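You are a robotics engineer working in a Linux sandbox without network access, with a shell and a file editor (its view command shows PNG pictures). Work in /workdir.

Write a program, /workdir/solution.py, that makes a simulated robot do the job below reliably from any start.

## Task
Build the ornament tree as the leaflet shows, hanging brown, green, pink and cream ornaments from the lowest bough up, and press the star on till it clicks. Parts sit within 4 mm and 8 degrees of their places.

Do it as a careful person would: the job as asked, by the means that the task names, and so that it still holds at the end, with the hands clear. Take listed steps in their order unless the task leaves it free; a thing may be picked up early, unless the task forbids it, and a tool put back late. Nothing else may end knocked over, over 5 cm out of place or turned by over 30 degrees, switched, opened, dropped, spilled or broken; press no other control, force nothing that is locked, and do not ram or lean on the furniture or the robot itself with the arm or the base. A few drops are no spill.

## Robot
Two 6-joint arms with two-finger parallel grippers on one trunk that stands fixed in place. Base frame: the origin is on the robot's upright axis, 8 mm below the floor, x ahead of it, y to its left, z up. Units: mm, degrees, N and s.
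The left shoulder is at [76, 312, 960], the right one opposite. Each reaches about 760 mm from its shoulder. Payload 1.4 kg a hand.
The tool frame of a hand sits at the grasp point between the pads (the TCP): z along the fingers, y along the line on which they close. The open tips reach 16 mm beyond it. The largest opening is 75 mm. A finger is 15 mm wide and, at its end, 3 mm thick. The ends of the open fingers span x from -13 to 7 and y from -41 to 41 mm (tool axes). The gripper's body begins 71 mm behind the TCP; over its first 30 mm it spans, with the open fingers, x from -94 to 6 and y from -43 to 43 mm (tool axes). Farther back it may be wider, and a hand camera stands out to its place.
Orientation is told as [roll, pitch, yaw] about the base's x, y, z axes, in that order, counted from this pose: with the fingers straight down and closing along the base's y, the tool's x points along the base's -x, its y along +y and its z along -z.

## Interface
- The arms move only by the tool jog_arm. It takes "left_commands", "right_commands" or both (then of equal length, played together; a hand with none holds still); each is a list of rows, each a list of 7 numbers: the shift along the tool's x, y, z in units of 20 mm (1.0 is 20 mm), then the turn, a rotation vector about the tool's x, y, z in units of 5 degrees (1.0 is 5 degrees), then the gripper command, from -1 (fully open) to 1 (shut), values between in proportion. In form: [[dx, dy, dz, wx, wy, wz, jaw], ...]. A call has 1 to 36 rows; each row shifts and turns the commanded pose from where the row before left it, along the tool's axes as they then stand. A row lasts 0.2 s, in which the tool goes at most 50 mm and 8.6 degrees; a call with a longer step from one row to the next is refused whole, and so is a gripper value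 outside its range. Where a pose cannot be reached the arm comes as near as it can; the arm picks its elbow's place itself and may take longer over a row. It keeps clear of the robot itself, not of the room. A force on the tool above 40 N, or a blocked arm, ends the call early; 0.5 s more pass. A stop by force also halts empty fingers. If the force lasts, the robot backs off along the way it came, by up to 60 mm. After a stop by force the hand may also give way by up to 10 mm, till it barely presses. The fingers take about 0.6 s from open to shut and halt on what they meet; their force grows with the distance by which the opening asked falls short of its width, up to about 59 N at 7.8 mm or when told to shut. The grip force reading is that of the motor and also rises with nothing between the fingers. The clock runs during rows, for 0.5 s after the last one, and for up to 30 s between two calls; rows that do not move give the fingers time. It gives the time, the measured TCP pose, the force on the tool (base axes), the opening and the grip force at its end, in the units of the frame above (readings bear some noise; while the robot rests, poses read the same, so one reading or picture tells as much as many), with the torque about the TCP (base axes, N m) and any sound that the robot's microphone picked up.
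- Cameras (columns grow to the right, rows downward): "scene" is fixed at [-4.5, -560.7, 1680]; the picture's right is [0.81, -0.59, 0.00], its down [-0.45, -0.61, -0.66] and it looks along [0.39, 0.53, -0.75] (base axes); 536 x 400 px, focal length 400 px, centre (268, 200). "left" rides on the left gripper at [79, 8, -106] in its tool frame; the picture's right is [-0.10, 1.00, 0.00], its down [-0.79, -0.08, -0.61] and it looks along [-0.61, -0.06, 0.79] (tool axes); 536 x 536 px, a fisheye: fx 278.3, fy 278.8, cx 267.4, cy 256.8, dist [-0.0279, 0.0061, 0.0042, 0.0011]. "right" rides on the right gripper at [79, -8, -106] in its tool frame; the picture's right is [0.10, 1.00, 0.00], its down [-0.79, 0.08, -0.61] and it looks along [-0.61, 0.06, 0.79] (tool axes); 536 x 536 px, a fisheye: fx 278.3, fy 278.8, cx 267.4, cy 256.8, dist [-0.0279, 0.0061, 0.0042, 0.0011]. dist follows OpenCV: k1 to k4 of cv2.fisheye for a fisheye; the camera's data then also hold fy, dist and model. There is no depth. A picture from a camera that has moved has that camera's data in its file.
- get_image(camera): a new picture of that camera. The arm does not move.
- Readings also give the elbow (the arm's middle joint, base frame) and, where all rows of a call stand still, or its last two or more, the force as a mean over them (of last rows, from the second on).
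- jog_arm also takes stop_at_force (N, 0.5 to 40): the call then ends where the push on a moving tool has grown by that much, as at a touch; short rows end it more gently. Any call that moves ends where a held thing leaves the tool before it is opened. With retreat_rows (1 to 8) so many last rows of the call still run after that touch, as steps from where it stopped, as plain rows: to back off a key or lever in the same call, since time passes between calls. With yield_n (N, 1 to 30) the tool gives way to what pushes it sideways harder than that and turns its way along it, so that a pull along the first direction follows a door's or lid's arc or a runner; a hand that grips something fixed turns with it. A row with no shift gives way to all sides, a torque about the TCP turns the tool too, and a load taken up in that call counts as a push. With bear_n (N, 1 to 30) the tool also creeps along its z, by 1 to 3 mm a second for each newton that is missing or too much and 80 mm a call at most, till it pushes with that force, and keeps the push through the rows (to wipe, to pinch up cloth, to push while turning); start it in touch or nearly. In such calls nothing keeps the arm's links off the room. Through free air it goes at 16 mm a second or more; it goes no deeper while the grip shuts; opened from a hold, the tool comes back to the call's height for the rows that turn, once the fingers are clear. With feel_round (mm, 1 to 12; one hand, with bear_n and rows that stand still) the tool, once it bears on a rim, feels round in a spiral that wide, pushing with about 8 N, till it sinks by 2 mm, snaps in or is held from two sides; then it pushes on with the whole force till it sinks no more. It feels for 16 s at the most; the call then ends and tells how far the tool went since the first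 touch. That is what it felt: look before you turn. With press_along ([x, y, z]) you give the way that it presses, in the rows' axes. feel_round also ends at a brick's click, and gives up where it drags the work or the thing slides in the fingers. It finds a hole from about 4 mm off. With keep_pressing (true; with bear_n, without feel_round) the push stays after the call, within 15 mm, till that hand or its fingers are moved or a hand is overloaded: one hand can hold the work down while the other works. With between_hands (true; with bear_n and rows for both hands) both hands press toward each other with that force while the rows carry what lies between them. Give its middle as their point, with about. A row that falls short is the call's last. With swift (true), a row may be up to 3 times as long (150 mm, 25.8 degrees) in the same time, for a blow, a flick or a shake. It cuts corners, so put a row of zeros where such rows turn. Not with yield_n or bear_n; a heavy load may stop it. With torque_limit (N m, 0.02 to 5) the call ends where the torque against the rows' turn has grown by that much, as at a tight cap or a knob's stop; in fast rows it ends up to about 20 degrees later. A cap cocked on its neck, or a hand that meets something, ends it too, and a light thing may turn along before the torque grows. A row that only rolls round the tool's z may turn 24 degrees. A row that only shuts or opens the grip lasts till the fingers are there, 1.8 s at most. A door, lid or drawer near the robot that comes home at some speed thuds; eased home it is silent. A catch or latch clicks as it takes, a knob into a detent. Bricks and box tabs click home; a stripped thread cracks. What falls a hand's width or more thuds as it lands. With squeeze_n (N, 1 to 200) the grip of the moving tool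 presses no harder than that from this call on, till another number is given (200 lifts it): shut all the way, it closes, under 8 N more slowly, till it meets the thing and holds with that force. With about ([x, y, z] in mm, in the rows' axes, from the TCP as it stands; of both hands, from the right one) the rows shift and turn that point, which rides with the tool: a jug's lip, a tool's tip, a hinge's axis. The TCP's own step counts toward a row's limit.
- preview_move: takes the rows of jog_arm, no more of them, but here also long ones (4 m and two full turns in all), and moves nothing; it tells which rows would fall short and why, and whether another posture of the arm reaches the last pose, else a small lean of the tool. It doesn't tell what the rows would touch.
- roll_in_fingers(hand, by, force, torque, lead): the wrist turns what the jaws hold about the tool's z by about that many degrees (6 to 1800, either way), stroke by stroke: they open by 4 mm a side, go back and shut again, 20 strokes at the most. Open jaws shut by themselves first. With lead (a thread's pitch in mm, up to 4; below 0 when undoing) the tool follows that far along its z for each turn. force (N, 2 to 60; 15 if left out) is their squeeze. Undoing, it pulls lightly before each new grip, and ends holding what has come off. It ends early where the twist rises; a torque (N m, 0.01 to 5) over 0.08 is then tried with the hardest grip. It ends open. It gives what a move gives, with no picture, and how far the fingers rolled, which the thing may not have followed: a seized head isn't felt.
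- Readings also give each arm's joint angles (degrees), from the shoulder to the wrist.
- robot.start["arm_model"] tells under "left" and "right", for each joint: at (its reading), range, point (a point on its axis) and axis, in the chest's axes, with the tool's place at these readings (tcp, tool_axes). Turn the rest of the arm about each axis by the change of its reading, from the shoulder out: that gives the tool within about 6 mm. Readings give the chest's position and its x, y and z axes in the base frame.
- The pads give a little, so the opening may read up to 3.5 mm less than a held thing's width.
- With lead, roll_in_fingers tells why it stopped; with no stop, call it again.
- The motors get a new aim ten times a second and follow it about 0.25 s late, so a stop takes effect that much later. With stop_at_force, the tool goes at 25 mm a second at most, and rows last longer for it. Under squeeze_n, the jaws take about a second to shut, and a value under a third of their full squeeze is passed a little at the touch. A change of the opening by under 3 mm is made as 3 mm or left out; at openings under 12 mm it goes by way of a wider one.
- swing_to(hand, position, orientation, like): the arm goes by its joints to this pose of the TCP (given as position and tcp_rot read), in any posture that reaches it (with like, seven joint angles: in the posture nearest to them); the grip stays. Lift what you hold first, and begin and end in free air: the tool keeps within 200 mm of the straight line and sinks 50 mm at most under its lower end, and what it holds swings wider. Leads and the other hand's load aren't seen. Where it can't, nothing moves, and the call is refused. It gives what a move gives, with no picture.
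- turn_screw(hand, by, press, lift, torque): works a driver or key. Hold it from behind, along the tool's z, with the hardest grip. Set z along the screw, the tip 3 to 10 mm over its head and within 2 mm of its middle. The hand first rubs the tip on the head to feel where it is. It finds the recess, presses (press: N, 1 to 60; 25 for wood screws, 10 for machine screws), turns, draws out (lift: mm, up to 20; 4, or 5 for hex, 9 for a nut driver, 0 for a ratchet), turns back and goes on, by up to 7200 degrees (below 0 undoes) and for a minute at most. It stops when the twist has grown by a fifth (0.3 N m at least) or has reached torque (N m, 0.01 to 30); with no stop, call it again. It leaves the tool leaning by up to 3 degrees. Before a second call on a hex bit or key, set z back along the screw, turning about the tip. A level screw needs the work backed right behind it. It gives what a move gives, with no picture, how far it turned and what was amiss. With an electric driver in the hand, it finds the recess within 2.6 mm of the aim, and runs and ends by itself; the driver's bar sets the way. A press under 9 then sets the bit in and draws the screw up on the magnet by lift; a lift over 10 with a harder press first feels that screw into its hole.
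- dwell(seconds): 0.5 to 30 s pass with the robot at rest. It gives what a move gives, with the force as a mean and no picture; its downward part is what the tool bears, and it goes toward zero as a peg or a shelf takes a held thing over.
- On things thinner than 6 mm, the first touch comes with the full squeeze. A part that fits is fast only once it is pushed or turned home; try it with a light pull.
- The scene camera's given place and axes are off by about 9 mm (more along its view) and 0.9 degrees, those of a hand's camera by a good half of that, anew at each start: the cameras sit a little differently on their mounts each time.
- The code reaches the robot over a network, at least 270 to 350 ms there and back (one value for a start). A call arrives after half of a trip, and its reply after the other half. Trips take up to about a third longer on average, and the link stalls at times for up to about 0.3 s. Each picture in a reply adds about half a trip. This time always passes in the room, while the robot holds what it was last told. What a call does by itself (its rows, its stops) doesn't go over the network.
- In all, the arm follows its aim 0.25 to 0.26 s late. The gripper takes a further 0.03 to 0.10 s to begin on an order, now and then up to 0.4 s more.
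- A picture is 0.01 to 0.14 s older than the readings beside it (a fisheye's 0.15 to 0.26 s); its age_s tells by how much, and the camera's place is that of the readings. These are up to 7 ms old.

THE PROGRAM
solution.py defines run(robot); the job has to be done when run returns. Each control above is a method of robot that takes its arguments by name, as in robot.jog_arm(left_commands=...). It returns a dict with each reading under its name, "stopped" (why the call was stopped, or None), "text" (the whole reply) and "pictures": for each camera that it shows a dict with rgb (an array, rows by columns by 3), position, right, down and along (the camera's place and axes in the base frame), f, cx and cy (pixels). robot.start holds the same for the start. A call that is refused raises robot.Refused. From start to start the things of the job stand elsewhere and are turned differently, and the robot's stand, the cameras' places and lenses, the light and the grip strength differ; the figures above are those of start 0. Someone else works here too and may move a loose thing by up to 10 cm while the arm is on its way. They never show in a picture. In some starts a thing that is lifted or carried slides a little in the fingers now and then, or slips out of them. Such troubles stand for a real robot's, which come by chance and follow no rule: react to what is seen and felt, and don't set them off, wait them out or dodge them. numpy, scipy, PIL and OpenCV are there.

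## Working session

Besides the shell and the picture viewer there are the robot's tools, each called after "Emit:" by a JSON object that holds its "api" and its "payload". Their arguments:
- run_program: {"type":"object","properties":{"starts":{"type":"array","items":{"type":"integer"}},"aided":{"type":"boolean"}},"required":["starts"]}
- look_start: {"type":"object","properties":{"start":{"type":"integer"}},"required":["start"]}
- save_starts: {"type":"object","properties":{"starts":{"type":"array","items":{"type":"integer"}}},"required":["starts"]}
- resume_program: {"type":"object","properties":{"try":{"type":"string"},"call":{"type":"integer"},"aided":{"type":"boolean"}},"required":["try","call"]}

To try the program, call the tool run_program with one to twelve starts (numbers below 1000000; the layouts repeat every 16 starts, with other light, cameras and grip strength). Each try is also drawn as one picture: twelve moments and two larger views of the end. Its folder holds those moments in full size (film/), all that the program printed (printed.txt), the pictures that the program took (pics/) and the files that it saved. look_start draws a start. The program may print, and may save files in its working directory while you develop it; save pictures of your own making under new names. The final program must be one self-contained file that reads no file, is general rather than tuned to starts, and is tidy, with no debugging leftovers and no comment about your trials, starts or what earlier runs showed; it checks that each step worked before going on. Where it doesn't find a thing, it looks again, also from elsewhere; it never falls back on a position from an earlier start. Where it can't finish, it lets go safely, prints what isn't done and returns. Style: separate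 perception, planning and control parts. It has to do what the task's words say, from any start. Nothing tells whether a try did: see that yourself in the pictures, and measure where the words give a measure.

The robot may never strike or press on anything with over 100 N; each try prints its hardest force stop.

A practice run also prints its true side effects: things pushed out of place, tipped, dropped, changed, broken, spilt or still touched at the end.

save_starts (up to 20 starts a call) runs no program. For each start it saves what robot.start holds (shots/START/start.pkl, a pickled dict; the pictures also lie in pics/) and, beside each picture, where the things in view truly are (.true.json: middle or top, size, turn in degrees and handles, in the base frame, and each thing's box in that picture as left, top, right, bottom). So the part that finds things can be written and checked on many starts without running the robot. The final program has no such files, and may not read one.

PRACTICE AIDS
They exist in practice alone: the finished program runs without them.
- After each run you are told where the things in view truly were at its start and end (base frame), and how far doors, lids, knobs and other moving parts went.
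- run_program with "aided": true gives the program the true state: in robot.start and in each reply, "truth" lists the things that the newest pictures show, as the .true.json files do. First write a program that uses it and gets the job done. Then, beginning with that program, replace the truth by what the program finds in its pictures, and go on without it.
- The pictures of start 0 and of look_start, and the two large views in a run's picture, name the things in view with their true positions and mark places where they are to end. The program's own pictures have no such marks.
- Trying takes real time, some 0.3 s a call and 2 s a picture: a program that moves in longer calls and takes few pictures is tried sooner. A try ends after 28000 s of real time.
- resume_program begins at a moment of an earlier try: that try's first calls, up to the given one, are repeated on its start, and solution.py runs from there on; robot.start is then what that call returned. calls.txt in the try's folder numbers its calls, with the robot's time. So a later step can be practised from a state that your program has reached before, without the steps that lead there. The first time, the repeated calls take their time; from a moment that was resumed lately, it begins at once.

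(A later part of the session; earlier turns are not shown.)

```bash
cd /workdir && cat src/a_core.py src/e_kit.py
```

```text
"""Builds the ornament tree: trunk, crossed boughs, beads, ornaments and star.

The file has five parts: geometry and arm model, perception, planning, control
and the job itself.  Lengths are in mm, angles in degrees, poses 4x4 matrices.
"""
import copy
import itertools
from dataclasses import dataclass, field
from functools import cache, cached_property

import cv2
import numpy as np
from scipy import ndimage, sparse
from scipy.sparse.csgraph import connected_components
from scipy.spatial import ConvexHull
from scipy.spatial.transform import Rotation

# =============================================================================
# Geometry and arm model
# =============================================================================

HANDS = ("left", "right")
EX, EY, EZ = np.eye(3)


class Setback(Exception):
    """A step did not work out; it may be tried again."""


def norm(v):
    return np.linalg.norm(v, axis=-1)


def unit(v):
    v = np.asarray(v, float)
    return v / (norm(v)[..., None] + 1e-12)


def dot(a, b):
    return (a * b).sum(-1)


def angle(a, b):
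    return np.degrees(np.arccos(np.clip(dot(unit(a), unit(b)), -1, 1)))


def wrap(degrees, period=360.0):
    return (degrees + period / 2) % period - period / 2


def bearing(v):
    return np.degrees(np.arctan2(v[..., 1], v[..., 0]))


def skew(v):
    return np.cross(np.eye(3), np.asarray(v, float)[..., None, :])


def rotation(vector):
    """Matrices of rotation vectors."""
    vector = np.radians(vector)
    size = norm(vector)[..., None, None] + 1e-12
    k = skew(vector) / size
    return np.eye(3) + np.sin(size) * k + (1 - np.cos(size)) * (k @ k)


def rotation_vector(matrix):
    flat = Rotation.from_matrix(matrix[..., :3, :3].reshape(-1, 3, 3))
    return flat.as_rotvec(degrees=True).reshape(matrix.shape[:-2] + (3,))


def frame(place=(0, 0, 0), axes=np.eye(3)):
    place, axes = np.asarray(place, float), np.asarray(axes, float)
    pose = np.zeros(np.broadcast_shapes(place.shape[:-1], axes.shape[:-2]) + (4, 4))
    pose[..., :3, :3], pose[..., :3, 3], pose[..., 3, 3] = axes, place, 1
    return pose


def turn(axis, degrees):
    return frame(axes=rotation(np.asarray(degrees, float)[..., None] * axis))


def inverse(pose):
    back = np.swapaxes(pose[..., :3, :3], -1, -2)
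    return frame(-(back @ pose[..., :3, 3:])[..., 0], back)


def apply(pose, points):
    """Points (n, 3) carried by poses (..., 4, 4), as (..., n, 3); or one point by one pose."""
    points = np.asarray(points, float)
    shift = pose[..., None, :3, 3] if points.ndim > 1 else pose[..., :3, 3]
    return points @ np.swapaxes(pose[..., :3, :3], -1, -2) + shift


def nudged(pose, twist):
    """The pose shifted by twist[:3] and turned about its own origin by twist[3:]."""
    twist = np.asarray(twist, float)
    return frame(pose[..., :3, 3] + twist[..., :3], rotation(twist[..., 3:]) @ pose[..., :3, :3])


def twist_between(start, end):
    return np.concatenate([end[..., :3, 3] - start[..., :3, 3], rotation_vector(end @ inverse(start))], -1)


def raised(pose, height):
    return frame(np.asarray(height, float)[..., None] * EZ) @ pose


def straight(start, end, step=20.0, turn_step=5.0):
    """Poses along the straight way from start (left out) to end."""
    twist = twist_between(start, end)
    count = int(np.ceil(max(norm(twist[:3]) / step, norm(twist[3:]) / turn_step, 1)))
    return nudged(start, np.arange(1, count + 1)[:, None] / count * twist)


def axes_along(z, x_hint=EX):
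    """Axes with the given z and an x as near to the hint as may be."""
    z = unit(z)
    y = unit(np.cross(z, x_hint) + 1e-6 * np.cross(z, [0.3, 0.8, 0.5]))
    return np.stack([np.cross(y, z), y, z + 0 * y], -1)


class ArmModel:
    """Kinematics of one arm with the errors that calibration finds.

    "Readings" are the motors' angles; "joints" are the links' true angles.
    """

    LOW = np.array([-148.0, -88, 2, -88, 2, -118])
    HIGH = np.array([173.0, 118, 175, 88, 178, 118])
    TOOL = frame([166.3, 0, -44], [[0, 0, 1], [0, 1, 0], [-1, 0, 0]])
    # Name: (usual value, spread) of each group of errors.
    ERRORS = {
        "offset": ([0] * 6, [1.5, 1, 1, 2, 1.5, 2.5]),
        "sag": ([0.04, 0.04, 0.25, 0.25], [0.02, 0.02, 0.08, 0.08]),
        "play": ([0.11, 0.11], [0.04, 0.04]),
        "base": ([0] * 3, [7, 7, 7]),
        "lean": ([0] * 2, [0.1, 0.1]),
        "length": ([0] * 3, [0.7, 0.7, 0.4]),
        "mount": ([0] * 6, [4, 4, 4, 0.6, 0.6, 0.6]),
        "lens": ([0] * 3, [1.2, 1.2, 1.2]),
    }
    USUAL = np.concatenate([usual for usual, _ in ERRORS.values()])
    SPREAD = np.concatenate([spread for _, spread in ERRORS.values()])

    def __init__(self, hand, errors=USUAL):
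        self.side = 1 if hand == "left" else -1
        self.set_errors(errors)

    def set_errors(self, errors):
        self.errors = np.array(errors, float)
        ends = np.cumsum([len(usual) for usual, _ in self.ERRORS.values()])
        self.error = dict(zip(self.ERRORS, np.split(self.errors, ends[:-1])))
        self.base = frame([60, 300 * self.side, 960] + self.error["base"], rotation([*self.error["lean"], 0]))
        self.upper, self.fore, self.wrist = [264, 245, 74.1] + self.error["length"]

    def links(self, joints):
        """Poses of shoulder, upper arm, forearm, the two wrist links and the tool."""
        q = np.moveaxis(np.asarray(joints, float), -1, 0)
        shoulder = self.base @ turn(EZ, -self.side * q[0])
        upper = shoulder @ frame([20, 0, 0]) @ turn(EY, q[1])
        fore = upper @ frame([0, 0, self.upper]) @ turn(EY, q[2] - 90)
        wrist = fore @ frame([self.fore, 0, 60]) @ turn(EY, q[3])
        swivel = wrist @ frame([self.wrist, 0, 0]) @ turn(EZ, self.side * (q[4] - 90))
        return shoulder, upper, fore, wrist, swivel, swivel @ turn(EX, -self.side * q[5]) @ self.TOOL

    def tool(self, joints):
        return self.links(joints)[-1]

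    def solve(self, tool):
        """Joints for tool poses; NaN where they are too far."""
        swivel = inverse(self.base) @ tool @ inverse(self.TOOL)
        heading = bearing(swivel[..., :3, 3])
        m = turn(EZ, -heading) @ swivel
        pitch = np.arctan2(-m[..., 2, 0], m[..., 0, 0])
        yaw = np.arcsin(np.clip(m[..., 1, 0], -1, 1))
        roll = np.arctan2(-m[..., 1, 2], m[..., 1, 1])
        out = m[..., 0, 3] - 20 - self.wrist * np.cos(pitch)
        up = m[..., 2, 3] + self.wrist * np.sin(pitch)
        a, b = self.upper, np.hypot(self.fore, 60)
        cosine = (out ** 2 + up ** 2 - a * a - b * b) / (2 * a * b)
        bend = np.arccos(np.where(abs(cosine) <= 1, cosine, np.nan))
        lift = np.arctan2(out, up) - np.arctan2(b * np.sin(bend), a + b * np.cos(bend))
        lift, elbow, pitch, yaw, roll = np.degrees([lift, bend + np.arctan2(60, self.fore), pitch, yaw, roll])
        return np.stack([-self.side * heading, lift, elbow, pitch - lift - elbow + 90,
                         90 + self.side * yaw, -self.side * roll], -1)

    def slack(self, joints):
        """Degrees left to the nearest joint limit or to a nearly straight elbow."""
        readings = joints - self.error["offset"]
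        left = np.minimum(readings - self.LOW, self.HIGH - readings).min(-1)
        return np.nan_to_num(np.minimum(left, (joints[..., 2] - 22) / 3), nan=-99)

    def deflection(self, joints):
        """Joints less readings: offsets, and sag and play under the links' weights."""
        links = self.links(joints)
        weights = [(14.4, [0, 0, 132]), (9.8, [122, 0, 30]), (4.6, [37, 0, 0]), (3.9, [20, 0, 0]), (7.4, [-44, 0, -95])]
        torque = np.zeros(np.shape(joints))
        for k, axis in enumerate([EY, EY, EY, self.side * EZ], 1):
            lever = sum(weight * (apply(link, centre) - links[k][..., :3, 3])
                        for link, (weight, centre) in zip(links[k:], weights[k - 1:]))
            torque[..., k] = dot(np.cross(lever, -EZ), links[k][..., :3, :3] @ axis) / 1000
        return (self.error["offset"] + torque * [0, *self.error["sag"], 0]
                + np.tanh(torque / 0.05) * [0, 0, 0, *self.error["play"], 0])

    def joints(self, readings):
        return readings + self.deflection(readings)

    def readings(self, joints):
        return joints - self.deflection(joints - self.deflection(joints))


@dataclass
class Block:
    """An obstacle: a box, or a cylinder about z, grown by a radius."""

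    pose: np.ndarray
    half: tuple = (0, 0, 0)
    radius: float = 0.0
    cylinder: bool = False

    def distance(self, points):
        local = abs((points - self.pose[:3, 3]) @ self.pose[:3, :3])
        if self.cylinder:
            beyond = np.stack([norm(local[..., :2]) - self.half[0], local[..., 2] - self.half[2]], -1)
        else:
            beyond = local - self.half
        return norm(np.maximum(beyond, 0)) + np.minimum(beyond.max(-1), 0) - self.radius

    def carried(self, pose):
        return Block(pose @ self.pose, self.half, self.radius, self.cylinder)


def box(low, high):
    return Block(frame(np.add(low, high) / 2), np.subtract(high, low) / 2)


# =============================================================================
# Perception: the kit
# =============================================================================

POST, PIN, DISC, BOARD, RAIL = 225.0, 16.0, 16.0, 18.0, 8.0
RING_HEIGHT, RING_RADIUS = 42.0, 12.0
# A hook's root, dip and tip, from the end of the bough.
HOOK = np.array([[0, 0, 4.4], [13.4, 0, -1], [27, 0, 7]])
STAR_TUBE = 44.0
SEAT, SEAT_ROWS, SEAT_COLUMNS = 8.0, (-111, -37, 37, 111), (90, 10)
LEAFLET = (430.0, 330.0)


def circle(radius, count=24):
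    return radius * rotation(np.linspace(0, 360, count + 1)[:, None] * EZ)[:, :, 0]


def lathe(*profile):
    return np.concatenate([circle(1.005 * radius) + height * EZ for radius, height in profile])


def globe(radius, height=0.0):
    return lathe(*((radius * np.cos(a), height + radius * np.sin(a)) for a in np.radians(np.linspace(-89, 89, 9))))


def mirrored(*corners):
    return np.array([np.multiply(c, signs) for c in corners for signs in itertools.product((1.0, -1.0), repeat=3)])


def square_holes(height):
    rims = mirrored((5.2, 5.2, height - 1.2))
    return [rims[::2], rims[1::2]]


def drum(radius, low, high, rounding=0.0):
    return Block(frame([0, 0, (low + high) / 2]), np.subtract([radius, radius, (high - low) / 2], rounding), rounding, True)


def spread_out(points, count):
    chosen, away = [], norm(points)
    for _ in range(count):
        chosen.append(points[away.argmax()])
        away = np.minimum(away, norm(points - chosen[-1])) if len(chosen) > 1 else norm(points - chosen[0])
    return np.array(chosen)


def leaning(tilts, spins):
    return turn(EY, tilts)[:, None] @ turn(EZ, spins)


@dataclass(eq=False)
class Kind:
    """A kind of part, in a frame that stands upright on the finished tree."""

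    name: str
    family: str
    shape: Shape
    blocks: list
    spheres: np.ndarray
    alike: np.ndarray
    rests: np.ndarray
    height: float = 0.0

    @property
    def material(self):
        return self.shape.solids[0].material

    @cached_property
    def corners(self):
        return np.concatenate([solid.corners for solid in self.shape.solids] + list(self.shape.wires))

    @cached_property
    def probes(self):
        """Points within the part, by the material that they should show, and points just outside it."""
        random, inside = np.random.default_rng(0), {}
        points = random.uniform(self.corners.min(0) - 8, self.corners.max(0) + 8, (8000, 3))
        depths = [(points @ solid.planes[:, :3].T + solid.planes[:, 3]).max(1) for solid in self.shape.solids]
        for material in dict.fromkeys(solid.material for solid in self.shape.solids):
            depth = np.min([d for d, solid in zip(depths, self.shape.solids) if solid.material == material], 0)
            inside[material] = spread_out(points[(depth < -1.5) & (depth > -6)], 60 if material == self.material else 10)
        if self.shape.wires:
            inside["wire"] = np.concatenate([along_line(wire, 4)[0] for wire in self.shape.wires])
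        return inside, spread_out(points[abs(np.min(depths, 0) - 4) < 1.5], 90)

    def lowest(self, pose):
        return apply(pose, self.corners)[..., 2].min(-1)


def bough(name, length):
    hooks = [(HOOK + length * EX) * [sign, 1, 1] for sign in (1, -1)]
    shape = Shape([Solid("fir", mirrored((16, 12, 5.8), (length, 5.5, 5.8)))], hooks, square_holes(6.3))
    blocks = [Block(frame(), half) for half in ((length, 9, 6), (length * 0.6, 13, 6))]
    spheres = [(x, 0, 0, 7) for x in np.linspace(-length - 21, length + 21, int(length / 5) + 5)]
    return Kind(name, "bough", shape, blocks + [Block(frame(3 * EZ), (length + 28, 1, 5))], np.array(spheres),
                turn(EZ, [0, 180]), leaning((0, 90, 180), [90]), 12.0)


def ornament(name, material, body):
    ring = circle(RING_RADIUS, 32)[:, ::-1] + RING_HEIGHT * EZ
    blocks = [Block(frame(), radius=22), Block(frame(25 * EZ), radius=6),
              drum(13, -1.5, 1.5).carried(frame(RING_HEIGHT * EZ) @ turn(EY, 90))]
    spheres = np.array([(0, 0, 0, 22), (0, 0, 25, 6), *((*point, 2) for point in ring[:-1:4])])
    return Kind(name, "ornament", Shape([Solid(material, body), Solid("wood", globe(6, 25))], [ring]), blocks, spheres,
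                turn(EZ, [0, 180]), leaning((0, 35, 70, 101, 124), range(0, 180, 15)))


def star():
    kite = np.array([(x, y, z) for y in (4.9, -4.9) for x, z in ((0, 30), (8.2, 11.3), (-8.2, 11.3), (0, -14))])
    solids = [Solid("gold", apply(turn(EY, 72 * k), kite)) for k in range(5)]
    solids.append(Solid("gold", lathe((4.8, -8), (9.9, -20), (9.9, -STAR_TUBE))))
    points = [turn(EY, 72 * k) @ frame(19 * EZ) for k in range(5)]
    blocks = [drum(10, -STAR_TUBE, -10), Block(frame(), (12, 5, 12)), *(Block(pose, (0, 0, 7), 5) for pose in points)]
    spheres = [(0, 0, -35, 10.5), (0, 0, -22, 10), (0, 0, 0, 8), *((*apply(pose, 5 * EZ), 6) for pose in points)]
    return Kind("star", "star", Shape(solids, holes=[circle(3.7) - (STAR_TUBE - 1) * EZ]), blocks, np.array(spheres),
                turn(EZ, [0, 180]), leaning((55, 75, 95, 115), (55, 75, 90, 90, 105, 125)))


QUARTERS = turn(EZ, [0, 90, 180, 270])
STAND = Shape([Solid("wood", mirrored((5, 5, POST / 2)) - POST / 2 * EZ), Solid("wood", lathe((3.45, 0), (3.45, PIN))),
               Solid("walnut", lathe((77, -POST), (80, -POST - 3), (80, -POST - 12)))])
STAND_BLOCKS = [drum(7, -POST, PIN), drum(80, -POST - DISC, -POST)]
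TRUNK = Kind("trunk", "trunk", Shape([Solid("walnut", lathe((19, -32.5), (13.9, 32.5)))], holes=square_holes(32.5)),
             [drum(19, -32.5, -10), drum(17.3, -10, 10), drum(15.8, 10, 32.5)],
             np.array([(0, 0, -15, 19), (0, 0, 0, 17), (0, 0, 18, 16.0)]), QUARTERS, leaning((0, 94.5, 180), range(0, 90, 10)), 65.0)
BARREL = lathe(*((r, sign * z) for sign in (1, -1) for r, z in ((15.4, 0), (14.9, 6), (13.4, 12), (10.2, 17.6))))
BEAD = Kind("bead", "bead", Shape([Solid("wood", BARREL)], holes=square_holes(17.5)), [drum(15.5, -17.5, 17.5, 6)],
            np.array([(0, 0, 3, 15.5), (0, 0, -3, 15.5)]), np.concatenate([QUARTERS, QUARTERS @ turn(EX, 180)]),
            leaning((0, 90), range(0, 90, 10)), 35.0)
BOUGHS = [bough("longest bough", 97), bough("long bough", 79), bough("short bough", 59), bough("shortest bough", 41)]
DROP = lathe((1, -22), (14.3, -14), (21.4, -5), (20.8, 3), (12.7, 12), (1, 21))
ORNAMENTS = [ornament("brown ball", "brown", globe(21.7)), ornament("green ball", "green", globe(21.7)),
             ornament("pink drop", "pink", DROP), ornament("cream drop", "cream", DROP)]
STAR = star()
KIT = {STAR: 1, BEAD: 3, **dict.fromkeys(BOUGHS, 1), TRUNK: 1, **dict.fromkeys(ORNAMENTS[::-1], 2)}
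```

```bash
cd /workdir && cat src/h_plan.py src/i_grasp.py src/m_ctl.py
```

```text
# =============================================================================
# Planning: clearance and paths
# =============================================================================

ROBOT_BODY = [box((-150, -440, 835), (158, 440, 895)), Block(frame([-100, 0, 1300]), (45, 45, 420), cylinder=True),
              *(Block(frame([60, y, 950]), (55, 55, 55), cylinder=True) for y in (300, -300))]
UNEXPLORED = [box((230, -900, 600), (1200, 900, 1022)), box((560, -900, 600), (1200, 900, 1110)),
              box((100, 570, 600), (1200, 900, 1600))]
PARKED = np.array([-35.0, -28, 100, 75, 90, -20])
SURVEY = np.array([[-20.0, -7, 91, 78, 91, 4], [-15, 13, 70, 78, 103, 61], [5, 14, 66, 78, 112, 75],
                   [0, 13, 70, 80, 90, 0], [-25, 1, 80, 78, 66, -40], [-18, 11, 72, 82, 68, -98],
                   [24, 1, 84, 80, 74, -77], [28, 17, 66, 74, 85, -11], [39, -2, 87, 68, 112, 55]])
FAR = 45.0


@cache
def hand_spheres(side, opening):
    """Spheres (x, y, z, radius) that fill the gripper and its camera, in the tool frame."""
    spheres = []
    for z, back, thickness in ((13.8, -5, 3), (7, -11, 3.7), (0, -17, 4.5), (-8, -25, 5.5), (-16, -32, 7),
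                               (-26, -41, 11), (-38, -53, 15), (-50, -70, 19), (-62, -96, 23)):
        radius, front = thickness / 2, 8 - z / 14
        for x in np.linspace(back + radius, front - radius, round((front - back) / max(thickness, 6.5))):
            spheres += [(x, sign * (opening / 2 + radius), z, radius) for sign in (1, -1)]
    spheres += [(x, y, -82, 16) for x in (-80, -56, -32, -6) for y in (-30, -10, 10, 30)]
    spheres += [(x, y, -80, 12) for x in (-87, -1) for y in (-37, 37)]
    spheres += [(-44, 0, z, 33) for z in (-110, -138, -166)] + [(-82, 0, -104, 18)]
    spheres += [(x, 5 * side, -124, 8) for x in (0, 15, 30, 45, 60)] + [(88, 9 * side, -120, 20)]
    return np.array(spheres, float)


LINK_SPHERES = {
    1: np.array([(0, 0, 170, 40), (0, 0, 264, 58)], float),
    2: np.array([(40, 0, 45, 55), (100, 0, 60, 40), (150, 0, 60, 40), (200, 0, 60, 40)], float),
    3: np.array([(0, 0, 0, 46), (30, 0, 45, 36), (74, 0, 52, 35), (74, 0, 78, 35)], float),
}


def carried_spheres(pose, spheres):
    centres = apply(pose, spheres[:, :3])
    return np.concatenate([centres, np.broadcast_to(spheres[:, 3:], centres.shape[:-1] + (1,))], -1)


def gaps(spheres, blocks):
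    """Each sphere's distance to the nearest block, up to FAR."""
    flat = spheres.reshape(-1, 4)
    x, y, z, radius = np.ascontiguousarray(flat.T, np.float32)
    nearest = np.full(len(flat), FAR)
    for block in blocks:
        centre = np.float32(block.pose[:3, 3])
        extent = np.float32(abs(block.pose[:3, :3]) @ block.half + block.radius + FAR)
        near = np.flatnonzero((abs(z - centre[2]) - radius < extent[2]) & (abs(y - centre[1]) - radius < extent[1]))
        near = near[abs(x[near] - centre[0]) - radius[near] < extent[0]]
        if len(near):
            nearest[near] = np.minimum(nearest[near], block.distance(flat[near, :3]) - flat[near, 3])
    return nearest.reshape(spheres.shape[:-1])


def arm_blocks(model, joints):
    """An arm as an obstacle to the other one."""
    links = model.links(joints)
    spheres = np.concatenate([carried_spheres(links[k], spheres) for k, spheres in LINK_SPHERES.items()])
    hand = [box((-45, -50, -30), (12, 50, 18)), box((-98, -62, -95), (14, 62, -30)),
            box((-96, -34, -200), (-10, 34, -95)), box((-10, -30, -140), (108, 30, -100))]
    return [Block(frame(s[:3]), radius=s[3] + 10) for s in spheres] + [block.carried(links[-1]) for block in hand]


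@dataclass
class Space:
    """The room in which one arm moves, with its opening and with spheres round its load (tool frame)."""

    model: ArmModel
    blocks: list
    opening: float = 75.0
    load: np.ndarray = field(default_factory=lambda: np.zeros((0, 4)))

    def spheres(self, links):
        hand = np.vstack([hand_spheres(self.model.side, round(self.opening)), self.load])
        return np.concatenate([carried_spheres(links[k], s) for k, s in (*LINK_SPHERES.items(), (5, hand))], -2)

    def clearance(self, joints):
        """Free distance round the arm for each posture; far below zero if the joints do not allow it."""
        allowed = self.model.slack(joints) > 1
        links = self.model.links(joints[allowed])
        spheres = self.spheres(links)
        hand = spheres[:, sum(map(len, LINK_SPHERES.values())):]
        beside = (hand[..., :3] - links[1][:, None, :3, 3]) @ links[1][:, :3, :3]
        beside[..., 2] -= np.clip(beside[..., 2], 0, 264)
        result = np.full(allowed.shape, -99.0)
        result[allowed] = np.minimum(gaps(spheres, self.blocks).min(-1), (norm(beside) - hand[..., 3]).min(-1) - 50)
        return result

    def travel_of(self, joints):
        """How far any part of the arm goes from each posture to the next."""
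        return norm(np.diff(self.spheres(self.model.links(joints))[..., :3], axis=0)).max(-1)

    def between(self, start, end):
        return np.linspace(start, end, int(self.travel_of(np.linspace(start, end, 5)).sum() / 9) + 2)

    def corners(self, start, goal):
        """Postures joined by free straight legs, found by growing random trees from both ends."""
        ends = np.array([start, goal])
        at_ends = self.clearance(ends)
        places = self.model.tool(ends)[:, :3, 3]

        def free_part(a, b):
            joints = self.between(a, b)
            away = norm(self.model.tool(joints)[:, None, :3, 3] - places) + abs(joints[:, None] - ends).max(-1)
            free = self.clearance(joints) >= np.minimum((at_ends - 1.5 + 0.08 * away).min(1), 16)
            return joints[:np.argmin(np.r_[True, free[1:], False])], free[1:].all()

        if free_part(start, goal)[1]:
            return ends
        random = np.random.default_rng(0)
        trees = [[[start]], [[goal]]]
        for step in range(500):
            own, other = trees[step % 2], trees[1 - step % 2]
            if random.random() < 0.7:
                twist = np.r_[random.normal([0, 0, 90], 60), random.normal(0, 20, 3)] * random.uniform(0.3, 1.5)
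                aim = self.model.solve(nudged(self.model.tool(own[random.integers(len(own))][-1]), twist))
            else:
                aim = random.uniform([-70, -30, 50, 0, 50, -100], [70, 40, 130, 85, 130, 100])
            if np.isnan(aim).any():
                continue
            branch = min(own, key=lambda way: norm(way[-1] - aim))
            reached, _ = free_part(branch[-1], aim)
            if len(reached) < 3:
                continue
            own.append(branch + [reached[-1]])
            facing = min(other, key=lambda way: norm(way[-1] - reached[-1]) * random.uniform(0.6, 1))
            if free_part(reached[-1], facing[-1])[1]:
                way = (own[-1] + facing[::-1])[::-1 if step % 2 else 1]
                way = [q for a, b in itertools.pairwise(way) for q in np.linspace(a, b, 4)[:-1]] + [goal]
                kept = [0]
                for k in range(len(way) - 1):
                    if k == kept[-1]:
                        kept.append(next((j for j in range(len(way) - 1, k + 1, -1) if free_part(way[k], way[j])[1]), k + 1))
                return np.array(way)[kept]
        raise Setback("found no free way for the arm")

    def path(self, start, goal, speed=42.0):
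        """One posture for each row of a free way, slower near obstacles and at corners."""
        rows = []
        for a, b in itertools.pairwise(self.corners(start, goal)):
            joints = self.between(a, b)
            steps = self.travel_of(joints)
            run = np.r_[0, np.cumsum(steps)]
            pace = np.clip(np.minimum(1.2 * self.clearance(joints), 10 + np.minimum(run, 0.5 * (run[-1] - run))), 8, speed)
            clock = np.r_[0, np.cumsum(steps / pace[1:] + 1e-6)]
            share = np.interp(np.linspace(0, clock[-1], int(clock[-1]) + 2)[1:], clock, np.linspace(0, 1, len(clock)))
            rows.append(a + share[:, None] * (b - a))
        return np.concatenate(rows)


def tool_axes(heading, pitch, roll=0.0):
    """The tool pointing down, then rolled, pitched (below zero: pointing ahead) and headed."""
    return turn(EZ, heading) @ turn(EY, pitch) @ turn(EX, roll) @ turn(EY, 180)


# =============================================================================
# Planning: grasps and places
# =============================================================================

SPARE = 15.0
HOVER = 12.0


@dataclass
class Grasps:
    """Tool poses in a part's frame, the widths that they grip, and how good each grip is in itself."""

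    tool: np.ndarray
    width: np.ndarray
    merit: np.ndarray

    def __getitem__(self, index):
        return Grasps(self.tool[index], self.width[index], self.merit[index])

    def __len__(self):
        return len(self.merit)

    def best(self, count):
        return self[np.argsort(-self.merit)[:count]]


def random_grasps(kind, count, random):
    spin, slant, depth = random.uniform(0, 360, count), np.zeros(count), random.uniform(2, 7, count)
    spot, merit = np.zeros((count, 3)), np.zeros(count)
    if kind.family == "bough":
        spot[:, 0] = random.uniform(-34, 34, count)
        spin, depth, merit = random.choice([0, 180], count), np.full(count, 8.0), -abs(spot[:, 0]) / 40
        width = np.full(count, 25.0)
    elif kind.family == "trunk":
        spot[:, 2] = random.uniform(0, 23, count)
        width = 34 - 0.16 * spot[:, 2]
    elif kind.family == "bead":
        width = np.full(count, 31.0)
    elif kind.family == "star":
        spot[:, 2], depth = -37, random.uniform(6, 10, count)
        spin, width = random.choice([90, 270], count) + random.normal(0, 15, count), np.full(count, 20.0)
    else:
        slant, width = random.normal(0, 3 if "drop" in kind.name else 30, count), np.full(count, 44.0)
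        merit = -abs(slant) / 60
    tool = frame(spot) @ turn(EZ, spin) @ turn(EX, slant) @ turn(EY, random.uniform(0, 360, count)) @ frame(-depth[:, None] * EZ)
    clear = np.zeros(count, bool)
    for opening in np.unique(width.round()):
        same = width.round() == opening
        clear[same] = gaps(carried_spheres(tool[same], hand_spheres(1, opening + 6)), kind.blocks).min(-1) > 1
    return Grasps(tool, width, merit)[clear]


def feasible(model, blocks, grasps, tools, spare, load=None):
    """The grasps for which the arm can take all the tool poses (grasps, poses), with room and slack as merit."""
    joints = model.solve(tools)
    slack, room = model.slack(joints).min(-1), np.full(len(grasps), FAR)
    for k, opening in itertools.product(range(tools.shape[1]), np.unique(np.ceil(grasps.width / 3) * 3)):
        left = (slack > 3) & (room > 1) & (np.ceil(grasps.width / 3) * 3 == opening)
        if left.any():
            room[left] = np.minimum(room[left], Space(model, blocks, opening + spare).clearance(joints[left, k]))
    merit = grasps.merit - 3 / np.maximum(slack, 3) - 2 / np.maximum(room, 1)
    return Grasps(grasps.tool, grasps.width, merit)[(slack > 3) & (room > 1)]


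def lifted(tool, heights):
    """The tool drawn upward within the plane of its fingers."""
    closing = tool[..., :3, 1]
    return frame(np.asarray(heights, float)[:, None] * unit(EZ - closing * closing[..., 2:])[..., None, :]) @ tool[..., None, :, :]


def withdrawn(tool, distances):
    return tool[..., None, :, :] @ frame(-np.asarray(distances, float)[:, None] * EZ)


def picking(model, blocks, pose, grasps):
    return feasible(model, blocks, grasps, lifted(pose @ grasps.tool, [0, 20, 45]), SPARE)


def placing(model, blocks, kind, way, grasps):
    """The grasps with which the arm can take a part along a way and then let go of it."""
    dense = np.concatenate([way[:1]] + [straight(a, b, 25) for a, b in itertools.pairwise(way)])
    grasps = feasible(model, blocks, grasps, dense[::-1] @ grasps.tool[:, None], 0)
    return feasible(model, blocks + Part(kind, way[-1]).blocks, grasps, withdrawn(way[-1] @ grasps.tool, [0, 20, 40]), SPARE)


@dataclass(eq=False)
class Step:
    """One part's way onto the tree, as its poses in the stand's frame."""

    kind: Kind
    way: np.ndarray


def leaflet_steps():
    """The leaflet's stages in their order; the steps within a stage may be taken in any order."""
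    stages, height = [], -POST
    for level, (limb, trinket) in enumerate(zip(BOUGHS, ORNAMENTS)):
        for kind in (BEAD if level else TRUNK, limb):
            way = frame((np.array([[PIN + HOVER], [0], [height]]) + kind.height / 2) * EZ) @ turn(EZ, 90 * level)
            stages.append([Step(kind, way)])
            height += kind.height
        _, dip, tip = limb.shape.wires[0]
        rings = np.array([tip + [HOVER, 0, -1], dip + [1, 0, 3], dip - (RING_RADIUS - 2) * EZ])
        stages.append([Step(trinket, way[-1] @ end @ frame(rings - RING_HEIGHT * EZ)) for end in limb.alike])
    return stages + [[Step(STAR, frame((np.array([[PIN + HOVER], [PIN], [0]]) + STAR_TUBE) * EZ))]]


# =============================================================================
# Control
# =============================================================================

def stated_tool(reply, hand):
    axes = Rotation.from_euler("xyz", reply[hand + "_tcp_rot"], degrees=True).as_matrix()
    return frame(reply[hand + "_position"], axes @ np.diag([-1.0, 1, -1]))


class Arm:
    """One arm, commanded in true poses."""

    def __init__(self, robot, hand):
        self.robot, self.hand = robot, hand
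        self.nominal, self.model = ArmModel(hand), ArmModel(hand)
        self.mount = inverse(stated_tool(robot.start, hand)) @ stated_camera(robot.start["pictures"][hand])
        self.jaw = -1.0
        self.read(robot.start)

    def read(self, reply):
        self.reply = reply
        self.stated = stated_tool(reply, self.hand)
        self.readings = self.nominal.solve(self.stated)
        if np.isnan(self.readings).any():
            self.readings = np.delete(reply[self.hand + "_joint angles"], 2)
        self.opening = reply[self.hand + "_grip_width"]
        self.force = np.array(reply[self.hand + "_force"])

    @property
    def joints(self):
        return self.model.joints(self.readings)

    @property
    def tool(self):
        return self.model.tool(self.joints)

    def jog(self, rows, **options):
        self.read(self.robot.jog_arm(**{self.hand + "_commands": rows}, **options))
        return not self.reply["stopped"] and "out of reach" not in self.reply["text"]

    def still(self, count):
        return [[0.0] * 6 + [self.jaw]] * count

    def rows(self, poses):
        joints = self.model.solve(np.asarray(poses))
        if np.isnan(joints).any():
            raise Setback("a pose is out of reach")
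        rows, last = [], self.stated
        for goal in self.nominal.tool(self.model.readings(joints)):
            for pose in straight(last, goal, 48, 8.4):
                step, last = inverse(last) @ pose, pose
                rows.append(np.r_[step[:3, 3] / 20, rotation_vector(step) / 5, self.jaw].tolist())
        return rows

    def follow(self, poses, rest=0, **options):
        """Runs through the poses; tells whether it came to the end."""
        rows = self.rows(poses) + self.still(rest)
        return all(self.jog(rows[k:k + 36], **options) for k in range(0, len(rows), 36))

    def run_path(self, path):
        if not self.follow(self.model.tool(path), rest=1):
            raise Setback(f"the {self.hand} arm was held up on its way")

    def picture(self):
        data = self.robot.get_image(camera=self.hand)["pictures"][self.hand]
        return Picture(self.hand, data, self.mount, self.opening, self.model)
```

```bash
cd /workdir && cat src/b_cam.py src/d_fit.py src/g_world.py
```

```text
# =============================================================================
# Perception: pictures and calibration
# =============================================================================

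# Tool frame, y counted from the inner face: the edge that the camera sees of a fingertip, and a finger's corners.
FINGERTIP = np.array([[-43.3, 1.76, -28.5], [-15, -0.1, 2.5], [-4, 0.15, 15.3],
                      [5, 0.2, 14.6], [8.3, 1.5, 12.5], [8.4, 6.5, -15.4]])
FINGER_CORNERS = np.vstack([FINGERTIP, [[9, 23, -55], [11, 23, -70], [12, 2, -70], [-70, 3, -65], [-70, 23, -70]]])
# Spread and usual values of the logarithms of brightness, red over green, and green over blue.
MATERIALS = {
    "table": ((0.24, 0.02, 0.025), (0.0, -0.085, 0.115)),
    "board": ((0.22, 0.02, 0.022), (0.05, 0.11, 0.17)),
    "wood": ((0.3, 0.03, 0.033), (0.25, 0.14, 0.265), (-0.2, 0.18, 0.3), (0.7, 0.08, 0.22)),
    "walnut": ((0.27, 0.03, 0.027), (-0.25, 0.2, 0.135), (-0.15, 0.27, 0.19), (-0.7, 0.22, 0.15), (-0.4, 0.16, 0.1)),
    "fir": ((0.35, 0.04, 0.04), (-0.5, -0.21, 0.2)),
    "gold": ((0.25, 0.035, 0.06), (0.3, 0.15, 0.5), (-0.15, 0.15, 0.45), (0.55, 0.07, 0.38), (0.75, 0.0, 0.27)),
    "brown": ((0.27, 0.04, 0.035), (-1.08, 0.115, 0.08)),
    "green": ((0.28, 0.03, 0.035), (-0.8, -0.07, 0.135)),
    "pink": ((0.38, 0.06, 0.035), (-0.7, 0.4, 0.02)),
    "cream": ((0.35, 0.022, 0.025), (-0.45, 0.06, 0.105)),
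    "hole": ((0.4, 0.15, 0.15), (-1.4, 0.05, 0.15)),
}
# How far serrated and pleated outlines stray from their smooth models.
ROUGHNESS = {"fir": 0.8, "brown": 0.5, "green": 0.5, "pink": 0.5, "cream": 0.5}
YELLOW = np.float32([0.4, 0.6, -1])


def tones(rgb):
    red, green, blue = np.moveaxis(np.log(rgb + 1e-3), -1, 0)
    return np.stack([(red + green + blue) / 3, red - green, green - blue], -1)


def along_line(corners, spacing):
    """Evenly spread points on a polyline, and its direction at each."""
    steps = np.diff(corners, axis=0)
    ends = np.cumsum(norm(steps))
    count = max(2, round(ends[-1] / spacing))
    run = (np.arange(count) + 0.5) * ends[-1] / count
    leg = np.searchsorted(ends, run)
    return corners[leg + 1] - (ends[leg] - run)[:, None] * unit(steps[leg]), unit(steps[leg])


def sample(image, pixels):
    """Interpolated values of an image at pixels (..., 2); zero outside it."""
    flat = np.asarray(pixels, np.float32).reshape(-1, 2)
    padded = np.pad(flat, ((0, 1024 - len(flat) % 1024), (0, 0))).reshape(-1, 1024, 2)
    values = cv2.remap(image, padded, None, cv2.INTER_LINEAR).reshape((-1,) + image.shape[2:])
    return values[:len(flat)].reshape(np.shape(pixels)[:-1] + image.shape[2:])


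def stated_camera(data):
    u, _, v = np.linalg.svd(np.column_stack([data["right"], data["down"], data["along"]]))
    return frame(data["position"], u @ v)


class Picture:
    """A hand camera's picture, placed by the calibrated model of its arm."""

    def __init__(self, hand, data, mount, opening, model):
        self.hand, self.mount, self.opening = hand, mount, opening
        self.rgb = np.ascontiguousarray(data["rgb"], np.uint8)
        self.stated_lens = np.array([data["f"], data["fy"], data["cx"], data["cy"]])
        self.distortion = np.r_[np.asarray(data["dist"])[::-1], 1]
        self.readings = ArmModel(hand).solve(stated_camera(data) @ inverse(mount))
        self.place(model)

    def place(self, model):
        self.tool = model.tool(model.joints(self.readings))
        self.pose = self.tool @ nudged(self.mount, model.error["mount"])
        self.lens = self.stated_lens + model.error["lens"][[0, 0, 1, 2]]
        vars(self).pop("free", None)

    def move_to(self, pose):
        self.tool, self.pose = pose @ inverse(self.pose) @ self.tool, pose

    def twin(self):
        """A copy that shares the image data and may be moved by itself."""
        twin = copy.copy(self)
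        twin.free, twin.colours, twin.likeness = self.free, self.colours, self.likeness
        return twin

    @property
    def eye(self):
        return self.pose[:3, 3]

    def project(self, points):
        local = (points - self.eye) @ self.pose[:3, :3]
        off_axis = norm(local[..., :2]) + 1e-9
        theta = np.arctan2(off_axis, local[..., 2])
        scale = theta * np.polyval(self.distortion, theta ** 2) / off_axis
        return local[..., :2] * scale[..., None] * self.lens[:2] + self.lens[2:]

    def rays(self, pixels):
        flat = (np.asarray(pixels, float) - self.lens[2:]) / self.lens[:2]
        theta = radius = norm(flat)[..., None] + 1e-9
        for _ in range(6):
            theta = radius / np.polyval(self.distortion, theta ** 2)
        return np.concatenate([flat / radius * np.sin(theta), np.cos(theta)], -1) @ self.pose[:3, :3].T

    @cached_property
    def free(self):
        """Mask of the pixels that show the room rather than the hand or the lens's rim."""
        mask = np.zeros(self.rgb.shape[:2], np.uint8)
        cv2.circle(mask, np.int32(self.lens[2:]), 288, 1, -1)
        side, half = (1 if self.hand == "left" else -1), self.opening / 2
        carriage = itertools.product((-5, 10), (side * (half + 21), side * (half - 36)), (-67, -76))
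        body = itertools.product((-90, 4), (-45, 45), (-74, -93))
        wrist = itertools.product((-70, -16), (-29, 29), (-90, -190))
        fingers = [(FINGER_CORNERS + half * EY) * [1, sign, 1] for sign in (1, -1)]
        for corners in (*fingers, carriage, body, wrist):
            edges = [np.linspace(a, b, 5) for a, b in itertools.combinations(corners, 2)]
            pixels = self.project(apply(self.tool, np.concatenate(edges)))
            cv2.fillConvexPoly(mask, cv2.convexHull(np.int32(np.round(pixels))), 0)
        return mask

    @cached_property
    def colours(self):
        """The picture with the grey wrist made neutral and the table's green at one brightness."""
        wrist = self.rgb[400:520, 220:300].mean((0, 1)) + 8
        neutral = np.float32((self.rgb + 8.0) * wrist.mean() / wrist)
        tone = tones(cv2.blur(neutral, (7, 7)))
        table = (self.free > 0) & (norm(tone[..., 1:] - [-0.09, 0.12]) < 0.025)
        level = np.exp(np.percentile(tone[table, 0], 60)) if table.sum() > 1500 else 1.5 * wrist.mean()
        return cv2.GaussianBlur(np.float32(neutral / level), (0, 0), 0.7)

    @cached_property
    def likeness(self):
        """For each material, how well each pixel's colour fits it, from 0 to 255."""
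        tone = tones(self.colours)
        misfits = {name: np.min([(tone - np.float32(mean)) ** 2 @ np.float32(spread) ** -2 for mean in means], 0)
                   for name, (spread, *means) in MATERIALS.items()}
        least = np.min([misfit for name, misfit in misfits.items() if name != "hole"], 0)
        maps = {name: np.uint8(255 * np.exp(-np.maximum(misfit - least, 0) / 4 - (misfit / 14) ** 2))
                for name, misfit in misfits.items()}
        ridge = cv2.morphologyEx(self.colours @ YELLOW, cv2.MORPH_TOPHAT, np.ones((7, 7), np.uint8))
        maps["wire"] = np.uint8(255 * cv2.GaussianBlur(cv2.dilate(np.clip(ridge / 0.12 - 0.5, 0, 1), None), (0, 0), 1))
        return maps


# =============================================================================
# Perception: fitting shapes to pictures
# =============================================================================

class Solid:
    """A convex piece of a shape."""

    def __init__(self, material, corners):
        hull = ConvexHull(corners)
        self.material, self.corners = material, hull.points[hull.vertices]
        self.planes = np.unique(hull.equations.round(4), axis=0)
        self.centre = (self.corners.min(0) + self.corners.max(0)) / 2
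        self.radius = norm(self.corners - self.centre).max()

    def entry(self, eye, rays):
        """How far each ray goes before it enters; infinite if it passes by."""
        distance = np.full(len(rays), np.inf)
        near = np.flatnonzero(norm(np.cross(self.centre - eye, rays)) < self.radius)
        slope = rays[near] @ self.planes[:, :3].T + 1e-12
        crossing = -(self.planes[:, :3] @ eye + self.planes[:, 3]) / slope
        enter, leave = np.where(slope < 0, crossing, 0).max(1), np.where(slope > 0, crossing, np.inf).min(1)
        distance[near] = np.where(enter < leave, enter, np.inf)
        return distance


def silhouette(corners, eye, spacing):
    """Points on the outline of a convex piece, and the outward direction at each."""
    local = (corners - eye) @ axes_along(unit(corners - eye).mean(0))
    order = cv2.convexHull(np.float32(1000 * local[:, :2] / local[:, 2:]), returnPoints=False).ravel()
    points, tangents = along_line(corners[np.r_[order, order[0]]], spacing)
    return points, unit(np.cross(tangents, points - eye))


@dataclass(eq=False)
class Shape:
    """How a thing looks: convex solids, gold wires and the rims of dark holes."""

    solids: list
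    wires: list = ()
    holes: list = ()

    def marks(self, eye, spacing):
        """(material, points, outward directions) of the lines that an eye could see."""
        marks = [(solid.material, *silhouette(solid.corners, eye, spacing)) for solid in self.solids if solid.material]
        for wire in self.wires:
            points, tangents = along_line(wire, spacing / 2)
            marks.append(("wire", points, unit(np.cross(tangents, points - eye))))
        for rim in self.holes:
            if angle(eye - rim.mean(0), rim.mean(0)) < 64:
                marks.append(("hole", *silhouette(rim, eye, spacing / 2)))
        return marks


@dataclass
class Guess:
    """A shape's supposed pose and its spread (shift, turn); fitting tells what share of its lines were seen."""

    shape: Shape
    pose: np.ndarray
    spread: tuple = (0.01,) * 6
    support: float = 0.0
    seen: dict = field(default_factory=dict)
    doubt: np.ndarray = None


def visible_marks(guess, guesses, picture):
    """A guess's marks that nothing hides and that stand out from what lies behind them."""
    eye = apply(inverse(guess.pose), picture.eye)
    for material, points, outward in guess.shape.marks(eye, np.clip(norm(eye) / 90, 1.3, 3.5)):
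        beside = apply(guess.pose, points + 0.5 * outward)
        rays, depth = unit(beside - picture.eye), norm(beside - picture.eye)
        clear = sample(picture.free, picture.project(beside)) > 0
        for other in guesses if clear.any() else ():
            local = apply(inverse(other.pose), picture.eye), rays @ other.pose[:3, :3]
            for solid in other.shape.solids:
                leeway = 60 if solid.material == material else -5 if material == "hole" else 1
                clear &= solid.entry(*local) > depth + leeway
        if clear.any():
            yield material, points[clear], outward[clear]


def find_lines(picture, material, pixels, across, scale, reach):
    """Offset (in pixels) and strength of the best edge or wire within reach on each search line."""
    span = int(2 * reach) + 14
    offsets = np.arange(-span, span + 1) / 2
    lines = pixels[:, None] + across[:, None] * offsets[:, None]
    aside = across[:, None, ::-1] * [0.7, -0.7]
    colours = (sample(picture.colours, lines + aside) + sample(picture.colours, lines - aside)) / 2

    def at(values, offset):
        return np.roll(values, -round(2 * offset), 1)

    if material == "wire":
        half = np.clip(scale + 1.5, 2, 5)
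        yellow = ndimage.gaussian_filter1d(colours @ YELLOW, max(scale, 0.8), 1)
        response = yellow - (at(yellow, half) + at(yellow, -half)) / 2
        rise = np.maximum(yellow - np.maximum(at(yellow, half), at(yellow, -half)), 0)
        strength = rise ** 2 / (rise ** 2 + 0.07 ** 2)
    else:
        step = at(colours, 1) - at(colours, -1)
        response = norm(step - 0.55 * step.mean(-1, keepdims=True))
        contrast = response / (colours.mean(-1) + 0.5)
        like = sample(picture.likeness[material], lines) / 255
        inside, outside = (at(like, -1.5) + at(like, -2.5)) / 2, (at(like, 2) + at(like, 3)) / 2
        plausible = step.sum(-1) > 0 if material == "hole" else 1 - 0.75 * outside
        strength = contrast ** 2 / (contrast ** 2 + 0.05 ** 2) * np.sqrt(inside) * plausible
    free = sample(picture.free, lines) > 0
    before, after = at(response, -0.5), at(response, 0.5)
    strength *= (response > before) & (response >= after) & at(free, 2.5) & at(free, -2.5) & (abs(offsets) <= reach)
    best = np.arange(len(pixels)), (strength * np.exp(-(offsets / reach) ** 2)).argmax(1)
    shift = (after - before)[best] / (4 * (2 * response - before - after)[best] + 1e-9)
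    return offsets[best[1]] + np.clip(shift, -0.25, 0.25), strength[best]


def fit(guesses, pictures, reach, wobble=(0.7, 0.1)):
    """Moves the guesses till their lines lie on those of the pictures; gives each picture's corrected pose."""
    first, starts = 6 * len(guesses), [guess.pose for guess in guesses]
    swell = first + 6 * len(pictures)
    # The state holds a twist for each guess and each picture, and by how much blur swells each outline.
    stiffness = np.concatenate([guess.spread for guess in guesses] + [np.repeat(wobble, 3)] * len(pictures)
                               + [[0.1] * len(guesses) * len(pictures)]) ** -2.0
    state, views = np.zeros(len(stiffness)), [picture.twin() for picture in pictures]
    reaches = np.repeat(np.geomspace(reach, 1.0, 2 + int(np.log2(reach))), 3)
    for round_, reach in enumerate(reaches):
        if round_ % 3 == 0:
            marks = [(g, v, *mark) for g, guess in enumerate(guesses) for v, view in enumerate(views)
                     for mark in visible_marks(guess, guesses, view)]
        normal, slope = np.diag(stiffness), -stiffness * state
        tally = [{} for _ in guesses]
        for g, v, material, points, outward in marks:
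            pose, view = guesses[g].pose, views[v]
            places = apply(pose, points)
            pixels, by_place, by_camera = pixel_slopes(view, places)
            along = (by_place @ np.cross(outward @ pose[:3, :3].T, places - view.eye)[..., None])[..., 0]
            across = unit(along[:, ::-1] * [-1, 1])
            scale = view.lens[0] / np.median(norm(places - view.eye))
            within = np.clip(reach * scale, 2.0, 25)
            miss, strength = find_lines(view, material, pixels, across, scale, within)
            rows = np.zeros((len(miss), len(state)))
            by_shift = (across[:, None] @ by_place)[:, 0]
            rows[:, 6 * g:6 * g + 6] = np.hstack([by_shift, np.cross(np.radians(places - pose[:3, 3]), by_shift)])
            rows[:, first + 6 * v:first + 6 * v + 6] = (across[:, None] @ by_camera)[:, 0, :6]
            rows[:, swell + g * len(views) + v] = {"wire": 0, "hole": 0}.get(material, 1)
            noise = np.hypot(0.7, ROUGHNESS.get(material, 0) * scale)
            weight = strength / (1 + (miss / max(within / 3, noise)) ** 2) / noise ** 2
            normal += rows.T @ (rows * weight[:, None])
            slope += rows.T @ (weight * miss)
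            hits = (strength > 0.25) & (abs(miss) < 1.5 * noise)
            tally[g][material] = tally[g].get(material, 0) + np.array([hits.sum(), len(hits)])
        state += np.linalg.solve(normal, slope)
        for g, guess in enumerate(guesses):
            guess.pose = nudged(starts[g], state[6 * g:6 * g + 6])
        for v, view in enumerate(views):
            view.move_to(nudged(pictures[v].pose, state[first + 6 * v:first + 6 * v + 6]))
        state[swell:] = 0
    doubts = np.sqrt(np.diag(np.linalg.inv(normal)))
    for g, guess in enumerate(guesses):
        hits, count = sum(tally[g].values(), np.array([0, 5]))
        guess.support, guess.doubt = hits / count, doubts[6 * g:6 * g + 6]
        guess.seen = {material: hits / (count + 3) for material, (hits, count) in tally[g].items()}
    return views


@dataclass(eq=False)
class Part:
    kind: Kind
    pose: np.ndarray

    @property
    def place(self):
        return self.pose[:3, 3]

    @property
    def blocks(self):
        return [block.carried(self.pose) for block in self.kind.blocks]


class World:
    """What is known of the table: furniture, stand, loose parts, and the parts built in (stand frame)."""

    def __init__(self, pictures, cloud, stand):
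        self.stand, self.height = stand, stand[2, 3] - POST - DISC
        self.table, self.boards = find_furniture(pictures, self.height)
        depth, width, top = self.table.half
        room = [box((-900, width + 30, -300), (900, width + 300, 1200)),
                box((depth + 30, -900, -300), (depth + 300, 900, 1200)),
                box((-depth, -width - 600, 0), (depth, -width, top + 30)),
                box((-depth, -width - 600, 0), (depth, -width - 100, top + 160))]
        self.furniture = [self.table, *self.boards, find_leaflet(cloud, self.table, self.height),
                          *(block.carried(self.table.pose) for block in room)]
        self.loose, self.built = [], []
        for kind, count in KIT.items():
            self.search(kind, pictures, count)
        for part in self.loose:
            if part.kind.family == "bough":
                self.furniture.append(box((-31, -17, -16), (31, 17, -6.5)).carried(part.pose))
        for x, y in itertools.product(SEAT_ROWS, SEAT_COLUMNS):
            self.furniture.append(drum(24, 0, self.boards[1].half[2] + SEAT).carried(self.boards[1].pose @ frame([x, y, 0])))

    def search(self, kind, pictures, count, centre=(430, 100), half=(330, 720)):
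        """Adds up to so many parts of a kind that the pictures show and that are not known yet."""
        floors = self.height + np.array([0, BOARD] + [BOARD + RAIL] * (kind.family == "bough"))
        taken = [Block(b.pose, b.half, b.radius + 3, b.cylinder) for part in self.loose + self.tree for b in part.blocks]
        taken.append(drum(92 if kind is TRUNK else 14, -POST - DISC, 0).carried(self.stand))
        tries = 6 if kind.family == "bough" else count + 1
        added = []
        for merit, guess in find_parts(kind, pictures, centre, half, floors, taken, tries):
            apart = all(norm(guess.pose[:3, 3] - part.place) > 24 for part in self.loose + self.tree)
            if merit > 0.42 and apart and len(added) < count:
                added.append(Part(kind, guess.pose))
                self.loose.append(added[-1])
        return added

    @property
    def tree(self):
        return [Part(part.kind, self.stand @ part.pose) for part in self.built]

    def blocks(self, without=None):
        parts = [block for part in self.loose + self.tree if part is not without for block in part.blocks]
        return ROBOT_BODY + self.furniture + [block.carried(self.stand) for block in STAND_BLOCKS] + parts
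```

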